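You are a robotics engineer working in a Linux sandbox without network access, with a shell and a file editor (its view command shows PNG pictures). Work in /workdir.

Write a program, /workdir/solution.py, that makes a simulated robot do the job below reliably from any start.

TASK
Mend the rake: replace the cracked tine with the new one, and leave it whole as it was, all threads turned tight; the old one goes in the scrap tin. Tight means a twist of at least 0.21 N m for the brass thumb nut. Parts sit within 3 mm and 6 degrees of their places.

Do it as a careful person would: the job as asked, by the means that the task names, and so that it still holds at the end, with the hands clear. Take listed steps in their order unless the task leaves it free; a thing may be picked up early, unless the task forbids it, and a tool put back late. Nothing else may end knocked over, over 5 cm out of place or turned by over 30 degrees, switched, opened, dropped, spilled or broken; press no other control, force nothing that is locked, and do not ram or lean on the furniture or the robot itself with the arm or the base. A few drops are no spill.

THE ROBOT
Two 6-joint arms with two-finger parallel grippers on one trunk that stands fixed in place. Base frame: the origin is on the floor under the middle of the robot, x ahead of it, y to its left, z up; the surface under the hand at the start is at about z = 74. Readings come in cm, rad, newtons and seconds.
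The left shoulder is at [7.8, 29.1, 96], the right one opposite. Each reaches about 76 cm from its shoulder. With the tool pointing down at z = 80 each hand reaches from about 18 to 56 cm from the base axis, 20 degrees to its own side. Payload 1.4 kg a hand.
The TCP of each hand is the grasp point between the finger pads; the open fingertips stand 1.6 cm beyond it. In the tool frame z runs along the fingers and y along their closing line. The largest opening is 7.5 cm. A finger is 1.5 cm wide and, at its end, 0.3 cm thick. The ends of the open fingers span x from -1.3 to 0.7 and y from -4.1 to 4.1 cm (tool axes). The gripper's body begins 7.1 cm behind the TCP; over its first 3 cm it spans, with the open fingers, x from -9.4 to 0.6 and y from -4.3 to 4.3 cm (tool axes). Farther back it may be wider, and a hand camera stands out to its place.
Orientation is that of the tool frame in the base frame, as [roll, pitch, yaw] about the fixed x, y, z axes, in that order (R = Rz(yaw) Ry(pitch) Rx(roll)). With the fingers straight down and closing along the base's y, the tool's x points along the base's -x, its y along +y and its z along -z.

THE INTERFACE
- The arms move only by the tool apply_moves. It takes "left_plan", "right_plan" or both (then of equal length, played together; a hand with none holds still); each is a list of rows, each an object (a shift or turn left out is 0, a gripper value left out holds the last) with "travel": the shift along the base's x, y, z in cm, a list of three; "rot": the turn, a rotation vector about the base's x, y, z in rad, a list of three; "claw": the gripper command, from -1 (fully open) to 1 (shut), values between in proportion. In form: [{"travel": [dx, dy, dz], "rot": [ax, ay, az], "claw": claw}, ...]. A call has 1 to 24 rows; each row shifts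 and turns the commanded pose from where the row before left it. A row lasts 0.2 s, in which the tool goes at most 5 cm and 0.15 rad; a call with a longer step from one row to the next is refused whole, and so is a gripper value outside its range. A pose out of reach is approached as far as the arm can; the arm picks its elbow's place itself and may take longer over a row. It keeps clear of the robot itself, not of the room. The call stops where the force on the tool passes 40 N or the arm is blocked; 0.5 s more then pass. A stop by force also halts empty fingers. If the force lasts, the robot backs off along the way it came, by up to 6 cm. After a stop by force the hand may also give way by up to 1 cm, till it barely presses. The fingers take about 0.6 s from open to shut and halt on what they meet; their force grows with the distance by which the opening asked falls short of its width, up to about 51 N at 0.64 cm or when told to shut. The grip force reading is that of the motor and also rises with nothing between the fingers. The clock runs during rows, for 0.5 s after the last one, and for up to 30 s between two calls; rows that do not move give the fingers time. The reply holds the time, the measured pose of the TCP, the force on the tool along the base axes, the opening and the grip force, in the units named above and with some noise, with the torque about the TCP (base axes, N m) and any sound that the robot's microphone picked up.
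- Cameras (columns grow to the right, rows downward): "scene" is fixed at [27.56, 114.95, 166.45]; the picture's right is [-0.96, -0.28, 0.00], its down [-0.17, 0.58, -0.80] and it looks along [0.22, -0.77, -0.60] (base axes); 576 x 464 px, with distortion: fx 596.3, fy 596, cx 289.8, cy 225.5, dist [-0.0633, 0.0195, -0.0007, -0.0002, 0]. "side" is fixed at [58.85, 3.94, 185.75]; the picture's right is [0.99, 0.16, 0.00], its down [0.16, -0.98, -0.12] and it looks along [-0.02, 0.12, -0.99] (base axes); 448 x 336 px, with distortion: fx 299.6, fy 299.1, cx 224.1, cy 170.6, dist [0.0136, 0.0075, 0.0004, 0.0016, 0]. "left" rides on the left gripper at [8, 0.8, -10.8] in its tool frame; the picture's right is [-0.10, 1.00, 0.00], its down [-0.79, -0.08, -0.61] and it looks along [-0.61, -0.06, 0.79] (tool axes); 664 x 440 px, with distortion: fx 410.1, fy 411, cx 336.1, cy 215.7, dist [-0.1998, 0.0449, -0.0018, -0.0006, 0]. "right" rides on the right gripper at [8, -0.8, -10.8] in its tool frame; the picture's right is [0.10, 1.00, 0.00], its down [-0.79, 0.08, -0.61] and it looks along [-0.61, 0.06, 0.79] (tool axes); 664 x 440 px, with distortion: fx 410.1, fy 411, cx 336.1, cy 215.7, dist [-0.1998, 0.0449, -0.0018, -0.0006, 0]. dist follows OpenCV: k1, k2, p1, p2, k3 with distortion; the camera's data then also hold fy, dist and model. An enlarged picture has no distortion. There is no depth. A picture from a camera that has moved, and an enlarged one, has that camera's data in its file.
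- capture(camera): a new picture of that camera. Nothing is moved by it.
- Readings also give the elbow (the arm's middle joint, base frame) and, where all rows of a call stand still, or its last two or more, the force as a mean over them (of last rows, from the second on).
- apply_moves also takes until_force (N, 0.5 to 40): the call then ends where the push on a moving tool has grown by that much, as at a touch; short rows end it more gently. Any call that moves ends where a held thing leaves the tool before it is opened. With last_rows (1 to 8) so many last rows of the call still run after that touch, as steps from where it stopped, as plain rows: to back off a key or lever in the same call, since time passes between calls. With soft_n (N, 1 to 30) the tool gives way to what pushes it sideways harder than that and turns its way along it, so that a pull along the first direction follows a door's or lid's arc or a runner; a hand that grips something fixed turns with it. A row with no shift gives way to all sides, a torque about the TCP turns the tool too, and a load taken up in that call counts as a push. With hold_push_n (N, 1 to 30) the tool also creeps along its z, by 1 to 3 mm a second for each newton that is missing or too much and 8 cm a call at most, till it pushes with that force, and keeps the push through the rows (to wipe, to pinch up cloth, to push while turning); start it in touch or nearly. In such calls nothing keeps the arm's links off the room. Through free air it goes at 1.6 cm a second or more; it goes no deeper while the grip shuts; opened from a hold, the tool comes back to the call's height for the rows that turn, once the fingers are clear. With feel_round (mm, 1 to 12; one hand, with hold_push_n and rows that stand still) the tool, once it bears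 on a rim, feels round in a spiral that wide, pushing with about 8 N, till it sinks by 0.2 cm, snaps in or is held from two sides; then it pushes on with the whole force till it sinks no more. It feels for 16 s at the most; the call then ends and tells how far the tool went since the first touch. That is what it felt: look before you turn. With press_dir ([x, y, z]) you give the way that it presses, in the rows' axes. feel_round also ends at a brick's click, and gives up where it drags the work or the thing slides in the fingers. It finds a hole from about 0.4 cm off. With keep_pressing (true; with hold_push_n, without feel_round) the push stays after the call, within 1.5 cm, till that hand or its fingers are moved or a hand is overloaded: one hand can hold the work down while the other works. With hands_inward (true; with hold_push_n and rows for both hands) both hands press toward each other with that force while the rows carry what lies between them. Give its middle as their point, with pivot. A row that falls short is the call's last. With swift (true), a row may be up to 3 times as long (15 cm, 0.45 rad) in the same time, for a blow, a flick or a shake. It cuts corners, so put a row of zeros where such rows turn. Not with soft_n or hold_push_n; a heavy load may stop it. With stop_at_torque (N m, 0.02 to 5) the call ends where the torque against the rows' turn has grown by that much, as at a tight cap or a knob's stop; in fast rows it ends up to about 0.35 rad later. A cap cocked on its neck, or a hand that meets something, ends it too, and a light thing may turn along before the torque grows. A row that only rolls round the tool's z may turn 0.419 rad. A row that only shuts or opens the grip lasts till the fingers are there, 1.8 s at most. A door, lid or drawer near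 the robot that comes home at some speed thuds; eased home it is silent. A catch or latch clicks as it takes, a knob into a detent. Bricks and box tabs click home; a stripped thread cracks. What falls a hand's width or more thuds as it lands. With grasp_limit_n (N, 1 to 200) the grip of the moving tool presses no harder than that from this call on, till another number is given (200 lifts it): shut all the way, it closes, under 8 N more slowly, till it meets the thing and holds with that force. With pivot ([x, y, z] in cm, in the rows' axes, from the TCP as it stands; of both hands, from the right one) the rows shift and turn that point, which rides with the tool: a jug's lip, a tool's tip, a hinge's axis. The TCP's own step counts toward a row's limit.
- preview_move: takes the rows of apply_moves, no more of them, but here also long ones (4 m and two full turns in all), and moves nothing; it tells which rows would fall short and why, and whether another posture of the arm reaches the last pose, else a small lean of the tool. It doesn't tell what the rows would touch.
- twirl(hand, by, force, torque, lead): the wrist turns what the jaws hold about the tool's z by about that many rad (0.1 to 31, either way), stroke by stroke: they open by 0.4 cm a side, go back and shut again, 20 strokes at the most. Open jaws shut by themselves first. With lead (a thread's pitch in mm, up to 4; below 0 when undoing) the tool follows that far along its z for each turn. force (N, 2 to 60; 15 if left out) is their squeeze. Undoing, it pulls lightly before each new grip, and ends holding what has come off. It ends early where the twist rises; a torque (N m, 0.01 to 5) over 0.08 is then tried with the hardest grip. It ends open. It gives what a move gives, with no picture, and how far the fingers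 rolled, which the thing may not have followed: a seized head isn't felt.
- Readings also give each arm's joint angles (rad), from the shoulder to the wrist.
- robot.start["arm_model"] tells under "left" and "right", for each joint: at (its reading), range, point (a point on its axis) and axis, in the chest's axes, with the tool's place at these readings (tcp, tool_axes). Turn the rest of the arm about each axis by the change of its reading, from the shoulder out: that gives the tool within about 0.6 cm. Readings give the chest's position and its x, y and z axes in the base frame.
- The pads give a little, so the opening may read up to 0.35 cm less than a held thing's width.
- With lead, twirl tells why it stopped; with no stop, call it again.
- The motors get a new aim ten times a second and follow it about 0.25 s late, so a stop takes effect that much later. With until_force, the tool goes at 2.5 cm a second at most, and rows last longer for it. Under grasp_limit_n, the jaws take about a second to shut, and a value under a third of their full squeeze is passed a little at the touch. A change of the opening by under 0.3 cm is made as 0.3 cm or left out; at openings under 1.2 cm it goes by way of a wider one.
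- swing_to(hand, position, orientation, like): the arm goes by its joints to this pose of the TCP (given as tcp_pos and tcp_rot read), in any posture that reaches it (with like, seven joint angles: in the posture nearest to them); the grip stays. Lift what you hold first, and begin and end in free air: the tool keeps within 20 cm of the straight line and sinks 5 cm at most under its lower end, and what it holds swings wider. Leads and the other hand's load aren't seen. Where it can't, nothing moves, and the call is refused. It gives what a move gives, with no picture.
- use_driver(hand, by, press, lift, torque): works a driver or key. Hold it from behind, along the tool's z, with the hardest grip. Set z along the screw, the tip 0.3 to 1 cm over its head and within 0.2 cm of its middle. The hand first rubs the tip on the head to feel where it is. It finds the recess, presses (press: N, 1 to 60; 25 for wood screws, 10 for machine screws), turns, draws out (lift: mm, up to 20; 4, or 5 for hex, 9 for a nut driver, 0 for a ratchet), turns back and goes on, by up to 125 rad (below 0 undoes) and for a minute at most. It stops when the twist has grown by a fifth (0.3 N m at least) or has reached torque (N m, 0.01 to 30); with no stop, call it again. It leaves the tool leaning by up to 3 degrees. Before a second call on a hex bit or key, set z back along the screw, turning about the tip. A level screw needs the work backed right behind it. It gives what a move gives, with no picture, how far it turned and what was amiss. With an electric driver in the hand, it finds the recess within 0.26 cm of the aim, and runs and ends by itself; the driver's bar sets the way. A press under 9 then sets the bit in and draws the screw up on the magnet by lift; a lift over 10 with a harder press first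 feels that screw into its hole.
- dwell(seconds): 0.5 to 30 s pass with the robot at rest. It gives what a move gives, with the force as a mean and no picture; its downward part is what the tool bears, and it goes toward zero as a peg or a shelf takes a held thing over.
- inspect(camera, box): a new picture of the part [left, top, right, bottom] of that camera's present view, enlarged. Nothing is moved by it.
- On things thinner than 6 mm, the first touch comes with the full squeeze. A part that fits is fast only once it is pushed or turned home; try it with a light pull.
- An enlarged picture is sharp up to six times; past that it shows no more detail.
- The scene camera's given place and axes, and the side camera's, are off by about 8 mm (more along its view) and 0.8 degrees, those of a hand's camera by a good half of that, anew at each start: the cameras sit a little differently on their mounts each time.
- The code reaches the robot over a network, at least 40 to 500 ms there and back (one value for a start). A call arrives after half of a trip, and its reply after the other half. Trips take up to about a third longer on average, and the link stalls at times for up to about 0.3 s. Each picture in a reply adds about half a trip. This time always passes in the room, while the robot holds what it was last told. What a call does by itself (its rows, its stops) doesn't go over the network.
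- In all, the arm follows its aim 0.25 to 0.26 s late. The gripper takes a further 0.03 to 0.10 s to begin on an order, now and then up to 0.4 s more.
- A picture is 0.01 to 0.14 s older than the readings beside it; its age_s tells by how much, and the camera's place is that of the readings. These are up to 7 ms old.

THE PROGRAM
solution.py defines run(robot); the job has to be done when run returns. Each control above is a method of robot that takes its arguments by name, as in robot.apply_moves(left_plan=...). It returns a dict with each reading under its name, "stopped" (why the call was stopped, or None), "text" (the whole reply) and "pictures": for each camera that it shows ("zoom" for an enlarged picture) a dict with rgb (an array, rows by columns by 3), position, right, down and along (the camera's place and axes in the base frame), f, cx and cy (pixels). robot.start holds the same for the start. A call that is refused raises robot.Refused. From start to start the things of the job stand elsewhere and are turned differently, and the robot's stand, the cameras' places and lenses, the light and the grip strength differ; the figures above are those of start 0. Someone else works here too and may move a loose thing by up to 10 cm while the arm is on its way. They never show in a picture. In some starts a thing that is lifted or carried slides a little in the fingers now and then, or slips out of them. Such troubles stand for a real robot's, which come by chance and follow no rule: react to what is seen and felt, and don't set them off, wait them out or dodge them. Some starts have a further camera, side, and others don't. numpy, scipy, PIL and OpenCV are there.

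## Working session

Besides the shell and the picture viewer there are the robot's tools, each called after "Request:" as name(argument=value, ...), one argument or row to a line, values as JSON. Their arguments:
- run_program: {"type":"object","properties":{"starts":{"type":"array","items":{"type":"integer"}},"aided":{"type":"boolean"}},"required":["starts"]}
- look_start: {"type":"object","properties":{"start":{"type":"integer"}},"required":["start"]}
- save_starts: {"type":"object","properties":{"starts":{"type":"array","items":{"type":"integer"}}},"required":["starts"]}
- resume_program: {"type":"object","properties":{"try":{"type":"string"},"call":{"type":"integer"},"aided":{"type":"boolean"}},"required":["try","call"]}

Start 0 reads:
time_s: 0.0
left_tcp_pos: [28.93, 16.49, 97.7]
left_tcp_rot: [3.129, -0.012, 3.138]
left_contact_force: [0.5, -0.1, 0.4]
left_torque: [0.02, -0.01, -0.02]
left_grip_width: 7.49
left_finger_force: 0.1
left_joint angles: [0.463, 0.14, 0.0, 1.689, 1.33, 1.576, 0.459]
left_elbow: [11.09, 27.5, 122.09]
right_tcp_pos: [26.21, -7.8, 97.65]
right_tcp_rot: [-3.138, 0.002, -3.14]
right_contact_force: [-0.2, -0.7, 0.3]
right_torque: [-0.01, 0.01, 0.04]
right_grip_width: 7.49
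right_finger_force: 0.0
right_joint angles: [0.737, 0.227, 0.0, 1.585, 1.33, 1.574, 0.733]
right_elbow: [11.89, -24.71, 121.7]
chest position: [-0.02, -0.0, 96.0]
chest axes: [[1.0, -0.0004, 0.0], [0.0004, 1.0, 0.0], [0.0, 0.0, 1.0]]
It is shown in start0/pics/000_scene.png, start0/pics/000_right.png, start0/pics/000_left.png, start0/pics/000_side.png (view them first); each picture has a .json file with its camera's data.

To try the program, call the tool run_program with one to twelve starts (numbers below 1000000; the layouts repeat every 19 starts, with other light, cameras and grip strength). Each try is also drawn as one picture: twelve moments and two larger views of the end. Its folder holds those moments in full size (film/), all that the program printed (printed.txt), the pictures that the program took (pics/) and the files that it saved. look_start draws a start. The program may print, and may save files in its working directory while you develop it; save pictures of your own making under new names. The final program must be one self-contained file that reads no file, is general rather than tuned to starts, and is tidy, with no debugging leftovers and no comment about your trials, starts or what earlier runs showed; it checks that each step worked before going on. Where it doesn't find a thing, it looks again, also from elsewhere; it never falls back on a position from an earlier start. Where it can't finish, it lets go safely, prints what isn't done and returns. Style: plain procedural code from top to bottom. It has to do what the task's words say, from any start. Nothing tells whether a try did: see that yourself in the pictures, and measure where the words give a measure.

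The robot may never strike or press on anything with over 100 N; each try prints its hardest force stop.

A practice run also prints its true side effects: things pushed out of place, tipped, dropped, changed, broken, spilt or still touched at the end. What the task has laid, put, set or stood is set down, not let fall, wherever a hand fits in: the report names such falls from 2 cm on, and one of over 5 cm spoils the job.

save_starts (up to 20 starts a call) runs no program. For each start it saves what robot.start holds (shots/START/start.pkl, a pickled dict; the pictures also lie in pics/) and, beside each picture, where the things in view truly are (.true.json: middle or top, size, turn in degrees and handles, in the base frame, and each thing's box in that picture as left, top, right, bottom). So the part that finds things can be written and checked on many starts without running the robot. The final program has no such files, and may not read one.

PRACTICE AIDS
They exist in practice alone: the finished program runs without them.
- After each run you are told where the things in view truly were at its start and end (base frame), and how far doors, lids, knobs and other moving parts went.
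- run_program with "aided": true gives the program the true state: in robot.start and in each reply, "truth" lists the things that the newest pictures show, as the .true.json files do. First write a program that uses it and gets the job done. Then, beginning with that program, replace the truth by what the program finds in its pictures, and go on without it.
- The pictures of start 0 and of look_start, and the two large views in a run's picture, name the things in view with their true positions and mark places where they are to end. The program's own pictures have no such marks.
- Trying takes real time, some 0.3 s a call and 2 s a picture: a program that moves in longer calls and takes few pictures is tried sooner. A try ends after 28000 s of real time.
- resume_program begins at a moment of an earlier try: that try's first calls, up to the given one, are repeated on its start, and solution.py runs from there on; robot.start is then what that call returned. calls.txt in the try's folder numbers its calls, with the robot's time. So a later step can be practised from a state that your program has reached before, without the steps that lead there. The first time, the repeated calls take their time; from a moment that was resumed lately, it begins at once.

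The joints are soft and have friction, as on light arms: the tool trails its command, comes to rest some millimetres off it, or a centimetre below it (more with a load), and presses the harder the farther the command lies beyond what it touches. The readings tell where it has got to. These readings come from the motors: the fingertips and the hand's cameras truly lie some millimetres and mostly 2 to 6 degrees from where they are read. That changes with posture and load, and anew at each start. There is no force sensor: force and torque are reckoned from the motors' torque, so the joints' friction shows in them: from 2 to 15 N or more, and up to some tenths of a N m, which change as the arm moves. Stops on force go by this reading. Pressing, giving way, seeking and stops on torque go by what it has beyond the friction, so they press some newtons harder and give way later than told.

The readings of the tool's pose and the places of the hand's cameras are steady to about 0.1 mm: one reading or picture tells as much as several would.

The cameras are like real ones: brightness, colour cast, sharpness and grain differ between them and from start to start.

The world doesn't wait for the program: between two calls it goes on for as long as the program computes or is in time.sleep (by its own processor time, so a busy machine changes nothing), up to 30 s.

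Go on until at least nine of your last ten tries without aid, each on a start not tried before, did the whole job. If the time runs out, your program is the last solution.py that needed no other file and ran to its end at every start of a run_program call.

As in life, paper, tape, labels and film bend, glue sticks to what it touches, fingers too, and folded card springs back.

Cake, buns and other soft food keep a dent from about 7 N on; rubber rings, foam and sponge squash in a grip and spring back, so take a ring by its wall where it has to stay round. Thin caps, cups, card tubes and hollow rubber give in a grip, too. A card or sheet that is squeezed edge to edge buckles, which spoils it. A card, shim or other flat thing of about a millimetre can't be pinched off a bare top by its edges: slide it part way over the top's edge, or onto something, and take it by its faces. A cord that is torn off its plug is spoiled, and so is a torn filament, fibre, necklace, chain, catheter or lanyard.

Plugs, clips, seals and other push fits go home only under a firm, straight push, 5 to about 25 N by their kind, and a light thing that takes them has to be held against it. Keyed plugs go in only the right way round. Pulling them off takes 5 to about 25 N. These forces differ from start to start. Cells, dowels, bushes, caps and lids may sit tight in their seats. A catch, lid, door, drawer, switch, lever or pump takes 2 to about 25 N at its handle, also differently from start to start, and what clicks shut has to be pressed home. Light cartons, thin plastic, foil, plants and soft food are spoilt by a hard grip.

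```bash
cd /workdir; ls -laR . | head -50; for f in start0/pics/*.json; do echo $f; cat $f; echo; done; nproc; free -g; python3 --version
```

```text
.:
total 16
drwxr-xr-x  4 agent agent 4096 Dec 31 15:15 .
drwxr-xr-x 22 root  root  4096 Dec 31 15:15 ..
drwxr-xr-x  2 agent agent 4096 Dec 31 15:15 pics
drwxr-xr-x  3 agent agent 4096 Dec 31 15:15 start0

./pics:
total 8
drwxr-xr-x 2 agent agent 4096 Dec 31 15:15 .
drwxr-xr-x 4 agent agent 4096 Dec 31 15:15 ..

./start0:
total 12
drwxr-xr-x 3 agent agent 4096 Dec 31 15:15 .
drwxr-xr-x 4 agent agent 4096 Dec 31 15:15 ..
drwxr-xr-x 2 agent agent 4096 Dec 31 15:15 pics

./start0/pics:
total 1388
drwxr-xr-x 2 agent agent   4096 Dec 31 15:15 .
drwxr-xr-x 3 agent agent   4096 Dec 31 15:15 ..
-rw-r--r-- 1 agent agent    276 Jan  1  1970 000_left.json
-rw-r--r-- 1 agent agent 356756 Jan  1  1970 000_left.png
-rw-r--r-- 1 agent agent    276 Jan  1  1970 000_right.json
-rw-r--r-- 1 agent agent 370211 Jan  1  1970 000_right.png
-rw-r--r-- 1 agent agent    277 Jan  1  1970 000_scene.json
-rw-r--r-- 1 agent agent 421395 Jan  1  1970 000_scene.png
-rw-r--r-- 1 agent agent    268 Jan  1  1970 000_side.json
-rw-r--r-- 1 agent agent 241017 Jan  1  1970 000_side.png
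start0/pics/000_left.json
{"position": [21.17, 17.1, 108.61], "right": [0.1006, 0.9949, 0.0098], "down": [0.7959, -0.0863, 0.5992], "along": [0.5971, -0.0525, -0.8005], "f": 410.1, "cx": 336.1, "cy": 215.7, "fy": 411.0, "dist": [-0.1998, 0.0449, -0.0018, -0.0006, 0], "model": "radial", "age_s": 0.031}
start0/pics/000_right.json
{"position": [18.27, -8.54, 108.47], "right": [-0.1003, 0.995, -0.0041], "down": [0.7864, 0.0818, 0.6122], "along": [0.6094, 0.0583, -0.7907], "f": 410.1, "cx": 336.1, "cy": 215.7, "fy": 411.0, "dist": [-0.1998, 0.0449, -0.0018, -0.0006, 0], "model": "radial", "age_s": 0.056}
start0/pics/000_scene.json
{"position": [27.56, 114.95, 166.45], "right": [-0.9598, -0.2807, 0.0], "down": [-0.1691, 0.5782, -0.7982], "along": [0.224, -0.7661, -0.6024], "f": 596.3, "cx": 289.8, "cy": 225.5, "fy": 596.0, "dist": [-0.0633, 0.0195, -0.0007, -0.0002, 0], "model": "radial", "age_s": 0.023}
start0/pics/000_side.json
{"position": [58.85, 3.94, 185.75], "right": [0.9873, 0.1591, 0.0], "down": [0.1579, -0.98, -0.121], "along": [-0.0192, 0.1194, -0.9927], "f": 299.6, "cx": 224.1, "cy": 170.6, "fy": 299.1, "dist": [0.0136, 0.0075, 0.0004, 0.0016, 0], "model": "radial", "age_s": 0.039}
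2
               total        used        free      shared  buff/cache   available
Mem:               3           0           3           0           0           3
Swap:              0           0           0
Python 3.13.15
```

View /workdir/start0/pics/000_scene.png

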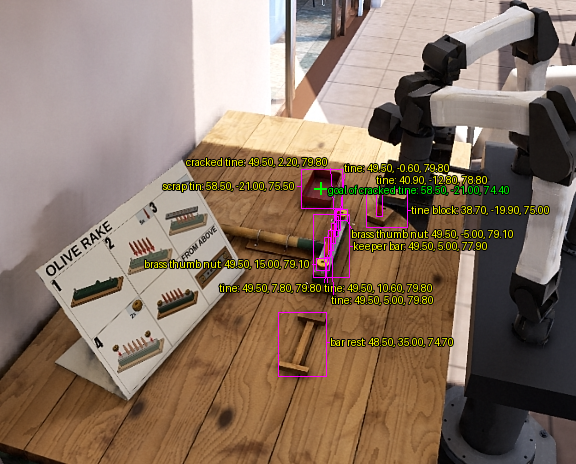

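View /workdir/start0/pics/000_right.png

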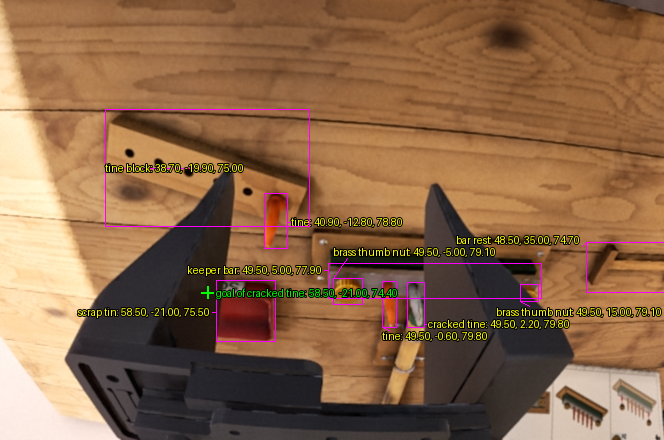

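View /workdir/start0/pics/000_left.png

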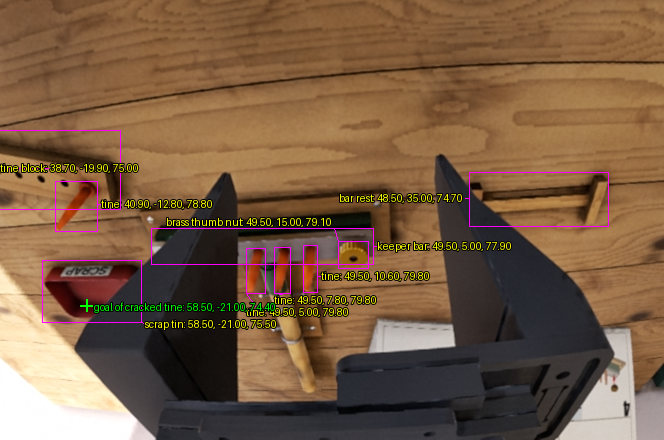

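View /workdir/start0/pics/000_side.png

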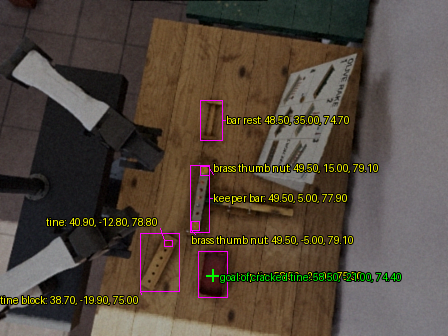

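Request:
save_starts(
  starts=[0,1,2,3,4,5,6,7,8,9,10,11,12,13,14,15,16,17,18],
)

```text
shots/0: start.pkl, pics/000_scene.true.json, pics/000_right.true.json, pics/000_left.true.json, pics/000_side.true.json
shots/1: start.pkl, pics/000_scene.true.json, pics/000_right.true.json, pics/000_left.true.json, pics/000_side.true.json
shots/2: start.pkl, pics/000_scene.true.json, pics/000_right.true.json, pics/000_left.true.json, pics/000_side.true.json
shots/3: start.pkl, pics/000_scene.true.json, pics/000_right.true.json, pics/000_left.true.json, pics/000_side.true.json
shots/4: start.pkl, pics/000_scene.true.json, pics/000_right.true.json, pics/000_left.true.json, pics/000_side.true.json
shots/5: start.pkl, pics/000_scene.true.json, pics/000_right.true.json, pics/000_left.true.json, pics/000_side.true.json
shots/6: start.pkl, pics/000_scene.true.json, pics/000_right.true.json, pics/000_left.true.json, pics/000_side.true.json
shots/7: start.pkl, pics/000_scene.true.json, pics/000_right.true.json, pics/000_left.true.json, pics/000_side.true.json
shots/8: start.pkl, pics/000_scene.true.json, pics/000_right.true.json, pics/000_left.true.json, pics/000_side.true.json
shots/9: start.pkl, pics/000_scene.true.json, pics/000_right.true.json, pics/000_left.true.json, pics/000_side.true.json
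shots/10: start.pkl, pics/000_scene.true.json, pics/000_right.true.json, pics/000_left.true.json, pics/000_side.true.json
shots/11: start.pkl, pics/000_scene.true.json, pics/000_right.true.json, pics/000_left.true.json, pics/000_side.true.json
shots/12: start.pkl, pics/000_scene.true.json, pics/000_right.true.json, pics/000_left.true.json, pics/000_side.true.json
shots/13: start.pkl, pics/000_scene.true.json, pics/000_right.true.json, pics/000_left.true.json, pics/000_side.true.json
shots/14: start.pkl, pics/000_scene.true.json, pics/000_right.true.json, pics/000_left.true.json, pics/000_side.true.json
shots/15: start.pkl, pics/000_scene.true.json, pics/000_right.true.json, pics/000_left.true.json, pics/000_side.true.json
shots/16: start.pkl, pics/000_scene.true.json, pics/000_right.true.json, pics/000_left.true.json, pics/000_side.true.json
shots/17: start.pkl, pics/000_scene.true.json, pics/000_right.true.json, pics/000_left.true.json, pics/000_side.true.json
shots/18: start.pkl, pics/000_scene.true.json, pics/000_right.true.json, pics/000_left.true.json, pics/000_side.true.json
```

```bash
cd /workdir; ls shots/0/pics; cat shots/0/pics/000_scene.true.json; python3 -c "
import pickle,pprint
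s=pickle.load(open('shots/0/start.pkl','rb'))
for k,v in s.items():
    if k=='pictures':
        for c,p in v.items(): print(c,{a:(b if a!='rgb' else b.shape) for a,b in p.items()})
    else: print(k,v)
"; pip list 2>/dev/null
```

```text
000_left.json
000_left.png
000_left.true.json
000_right.json
000_right.png
000_right.true.json
000_scene.json
000_scene.png
000_scene.true.json
000_side.json
000_side.png
000_side.true.json
{"time_s": 0.0, "things": [{"name": "tine", "centre": [49.5, 10.6, 79.8], "size": [1.9, 1.9, 8.0], "yaw": -90.0, "tilt": 0, "foot_top_z": [75.8, 83.8], "box": [324, 237, 330, 257]}, {"name": "tine", "centre": [49.5, 7.8, 79.8], "size": [1.9, 1.9, 8.0], "yaw": -90.0, "tilt": 0, "foot_top_z": [75.8, 83.8], "box": [328, 230, 333, 250]}, {"name": "tine", "centre": [49.5, 5.0, 79.8], "size": [1.9, 1.9, 8.0], "yaw": -90.0, "tilt": 0, "foot_top_z": [75.8, 83.8], "box": [331, 223, 335, 243]}, {"name": "tine", "centre": [40.9, -12.8, 78.8], "size": [1.9, 1.9, 8.0], "yaw": -108.0, "tilt": 0, "foot_top_z": [74.8, 82.8], "box": [376, 192, 382, 216]}, {"name": "tine", "centre": [49.5, -0.6, 79.8], "size": [1.9, 1.9, 8.0], "yaw": -90.0, "tilt": 0, "foot_top_z": [75.8, 83.8], "box": [336, 210, 340, 230]}, {"name": "keeper bar", "centre": [49.5, 5.0, 77.9], "size": [24.0, 3.2, 0.8], "yaw": -90.0, "tilt": 0, "foot_top_z": [77.5, 78.3], "box": [313, 214, 349, 277]}, {"name": "brass thumb nut", "centre": [49.5, 15.0, 79.1], "size": [3.0, 3.0, 1.7], "yaw": -90.0, "tilt": 0, "foot_top_z": [78.3, 80.0], "box": [316, 258, 329, 270]}, {"name": "brass thumb nut", "centre": [49.5, -5.0, 79.1], "size": [3.0, 3.0, 1.7], "yaw": -90.0, "tilt": 0, "foot_top_z": [78.3, 80.0], "box": [335, 209, 347, 220]}, {"name": "cracked tine", "centre": [49.5, 2.2, 79.8], "size": [1.9, 1.9, 8.0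], "yaw": -90.0, "tilt": 0, "foot_top_z": [75.8, 83.8], "box": [334, 216, 338, 236]}, {"name": "rake scrap", "top": [58.5, -21.0, 74.4], "size": [14.4, 7.9], "yaw": -90.0}, {"name": "tine block", "centre": [38.7, -19.9, 75.0], "size": [19.6, 5.0, 2.0], "yaw": -108.0, "tilt": 0, "foot_top_z": [74.0, 76.0], "box": [366, 189, 407, 227]}, {"name": "bar rest", "centre": [48.5, 35.0, 74.7], "size": [15.2, 6.0, 1.4], "yaw": -90.0, "tilt": 0, "foot_top_z": [74.0, 75.4], "box": [278, 312, 326, 376]}, {"name": "scrap tin", "centre": [58.5, -21.0, 75.5], "size": [15.0, 8.5, 3.0], "yaw": -90.0, "tilt": 0, "foot_top_z": [74.0, 77.0], "box": [301, 169, 342, 208]}]}stopped None
text time_s: 0.0
left_tcp_pos: [28.93, 16.49, 97.7]
left_tcp_rot: [3.129, -0.012, 3.138]
left_contact_force: [0.5, -0.1, 0.4]
left_torque: [0.02, -0.01, -0.02]
left_grip_width: 7.49
left_finger_force: 0.1
left_joint angles: [0.463, 0.14, 0.0, 1.689, 1.33, 1.576, 0.459]
left_elbow: [11.09, 27.5, 122.09]
right_tcp_pos: [26.21, -7.8, 97.65]
right_tcp_rot: [-3.138, 0.002, -3.14]
right_contact_force: [-0.2, -0.7, 0.3]
right_torque: [-0.01, 0.01, 0.04]
right_grip_width: 7.49
right_finger_force: 0.0
right_joint angles: [0.737, 0.227, 0.0, 1.585, 1.33, 1.574, 0.733]
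right_elbow: [11.89, -24.71, 121.7]
chest position: [-0.02, -0.0, 96.0]
chest axes: [[1.0, -0.0004, 0.0], [0.0004, 1.0, 0.0], [0.0, 0.0, 1.0]]
time_s 0.0
left_tcp_pos [28.93, 16.49, 97.7]
left_tcp_rot [3.129, -0.012, 3.138]
left_contact_force [0.5, -0.1, 0.4]
left_torque [0.02, -0.01, -0.02]
left_grip_width 7.49
left_finger_force 0.1
left_joint angles [0.463, 0.14, 0.0, 1.689, 1.33, 1.576, 0.459]
left_elbow [11.09, 27.5, 122.09]
right_tcp_pos [26.21, -7.8, 97.65]
right_tcp_rot [-3.138, 0.002, -3.14]
right_contact_force [-0.2, -0.7, 0.3]
right_torque [-0.01, 0.01, 0.04]
right_grip_width 7.49
right_finger_force 0.0
right_joint angles [0.737, 0.227, 0.0, 1.585, 1.33, 1.574, 0.733]
right_elbow [11.89, -24.71, 121.7]
chest position [-0.02, -0.0, 96.0]
chest axes [[1.0, -0.0004, 0.0], [0.0004, 1.0, 0.0], [0.0, 0.0, 1.0]]
scene {'position': array([ 27.56, 114.95, 166.45]), 'right': array([-0.9598, -0.2807,  0.    ]), 'down': array([-0.1691,  0.5782, -0.7982]), 'along': array([ 0.224 , -0.7661, -0.6024]), 'f': 596.3, 'cx': 289.8, 'cy': 225.5, 'fy': 596.0, 'dist': array([-0.0633,  0.0195, -0.0007, -0.0002,  0.    ]), 'model': 'radial', 'age_s': 0.023, 'rgb': (464, 576, 3)}
right {'position': array([ 18.27,  -8.54, 108.47]), 'right': array([-0.1003,  0.995 , -0.0041]), 'down': array([0.7864, 0.0818, 0.6122]), 'along': array([ 0.6094,  0.0583, -0.7907]), 'f': 410.1, 'cx': 336.1, 'cy': 215.7, 'fy': 411.0, 'dist': array([-0.1998,  0.0449, -0.0018, -0.0006,  0.    ]), 'model': 'radial', 'age_s': 0.056, 'rgb': (440, 664, 3)}
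left {'position': array([ 21.17,  17.1 , 108.61]), 'right': array([0.1006, 0.9949, 0.0098]), 'down': array([ 0.7959, -0.0863,  0.5992]), 'along': array([ 0.5971, -0.0525, -0.8005]), 'f': 410.1, 'cx': 336.1, 'cy': 215.7, 'fy': 411.0, 'dist': array([-0.1998,  0.0449, -0.0018, -0.0006,  0.    ]), 'model': 'radial', 'age_s': 0.031, 'rgb': (440, 664, 3)}
side {'position': array([ 58.85,   3.94, 185.75]), 'right': array([0.9873, 0.1591, 0.    ]), 'down': array([ 0.1579, -0.98  , -0.121 ]), 'along': array([-0.0192,  0.1194, -0.9927]), 'f': 299.6, 'cx': 224.1, 'cy': 170.6, 'fy': 299.1, 'dist': array([0.0136, 0.0075, 0.0004, 0.0016, 0.    ]), 'model': 'radial', 'age_s': 0.039, 'rgb': (336, 448, 3)}
arm_model {'left': {'at': [0.46216, 0.13963, 0.00017, 1.68965, 1.32977, 1.57638, 0.45972], 'range': [[-2.58309, 3.01942], [-1.53589, 2.05949], [0.0, 0.0], [0.03491, 3.05433], [-1.53589, 1.53589], [0.03491, 3.10669], [-2.05949, 2.05949]], 'point': [[6.0, 30.0, -4.09], [7.79, 29.11, 0.0], [7.79, 29.11, 0.0], [11.08, 27.47, 26.14], [33.65, 16.22, 25.68], [37.07, 14.52, 18.21], [33.49, 16.33, 14.75]], 'axis': [[0.0, 0.0, -1.0], [0.4459, 0.8951, 0.0], [0.0, 0.0, 0.0], [0.4459, 0.8951, 0.0], [0.4459, 0.8951, 0.0], [0.895, -0.4458, -0.0174], [0.013, -0.0127, 0.9998]], 'slides': [False, False, False, False, False, False, False], 'tcp': [28.92, 16.5, 1.71], 'tool_axes': [[-0.9999, 0.0023, 0.0131], [0.0025, 0.9999, 0.0127], [-0.013, 0.0127, -0.9998]]}, 'right': {'at': [0.73635, 0.22742, 0.0, 1.58406, 1.33029, 1.57429, 0.73339], 'range': [[-2.58309, 3.01942], [-1.53589, 2.05949], [0.0, 0.0], [0.03491, 3.05433], [-1.53589, 1.53589], [0.03491, 3.10669], [-2.05949, 2.05949]], 'point': [[6.0, -30.0, -4.09], [7.48, -28.65, 0.0], [7.48, -28.65, 0.0], [11.89, -24.66, 25.72], [30.58, -7.72, 25.71], [33.51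, -5.07, 18.31], [30.59, -7.73, 14.78]], 'axis': [[0.0, 0.0, 1.0], [-0.6716, 0.7409, 0.0], [0.0, 0.0, 0.0], [-0.6716, 0.7409, 0.0], [-0.6716, 0.7409, 0.0], [-0.7409, -0.6716, 0.0], [0.0024, -0.0026, -1.0]], 'slides': [False, False, False, False, False, False, False], 'tcp': [26.22, -7.78, 1.67], 'tool_axes': [[-1.0, -0.003, -0.0024], [-0.003, 1.0, -0.0026], [0.0024, -0.0026, -1.0]]}}
```

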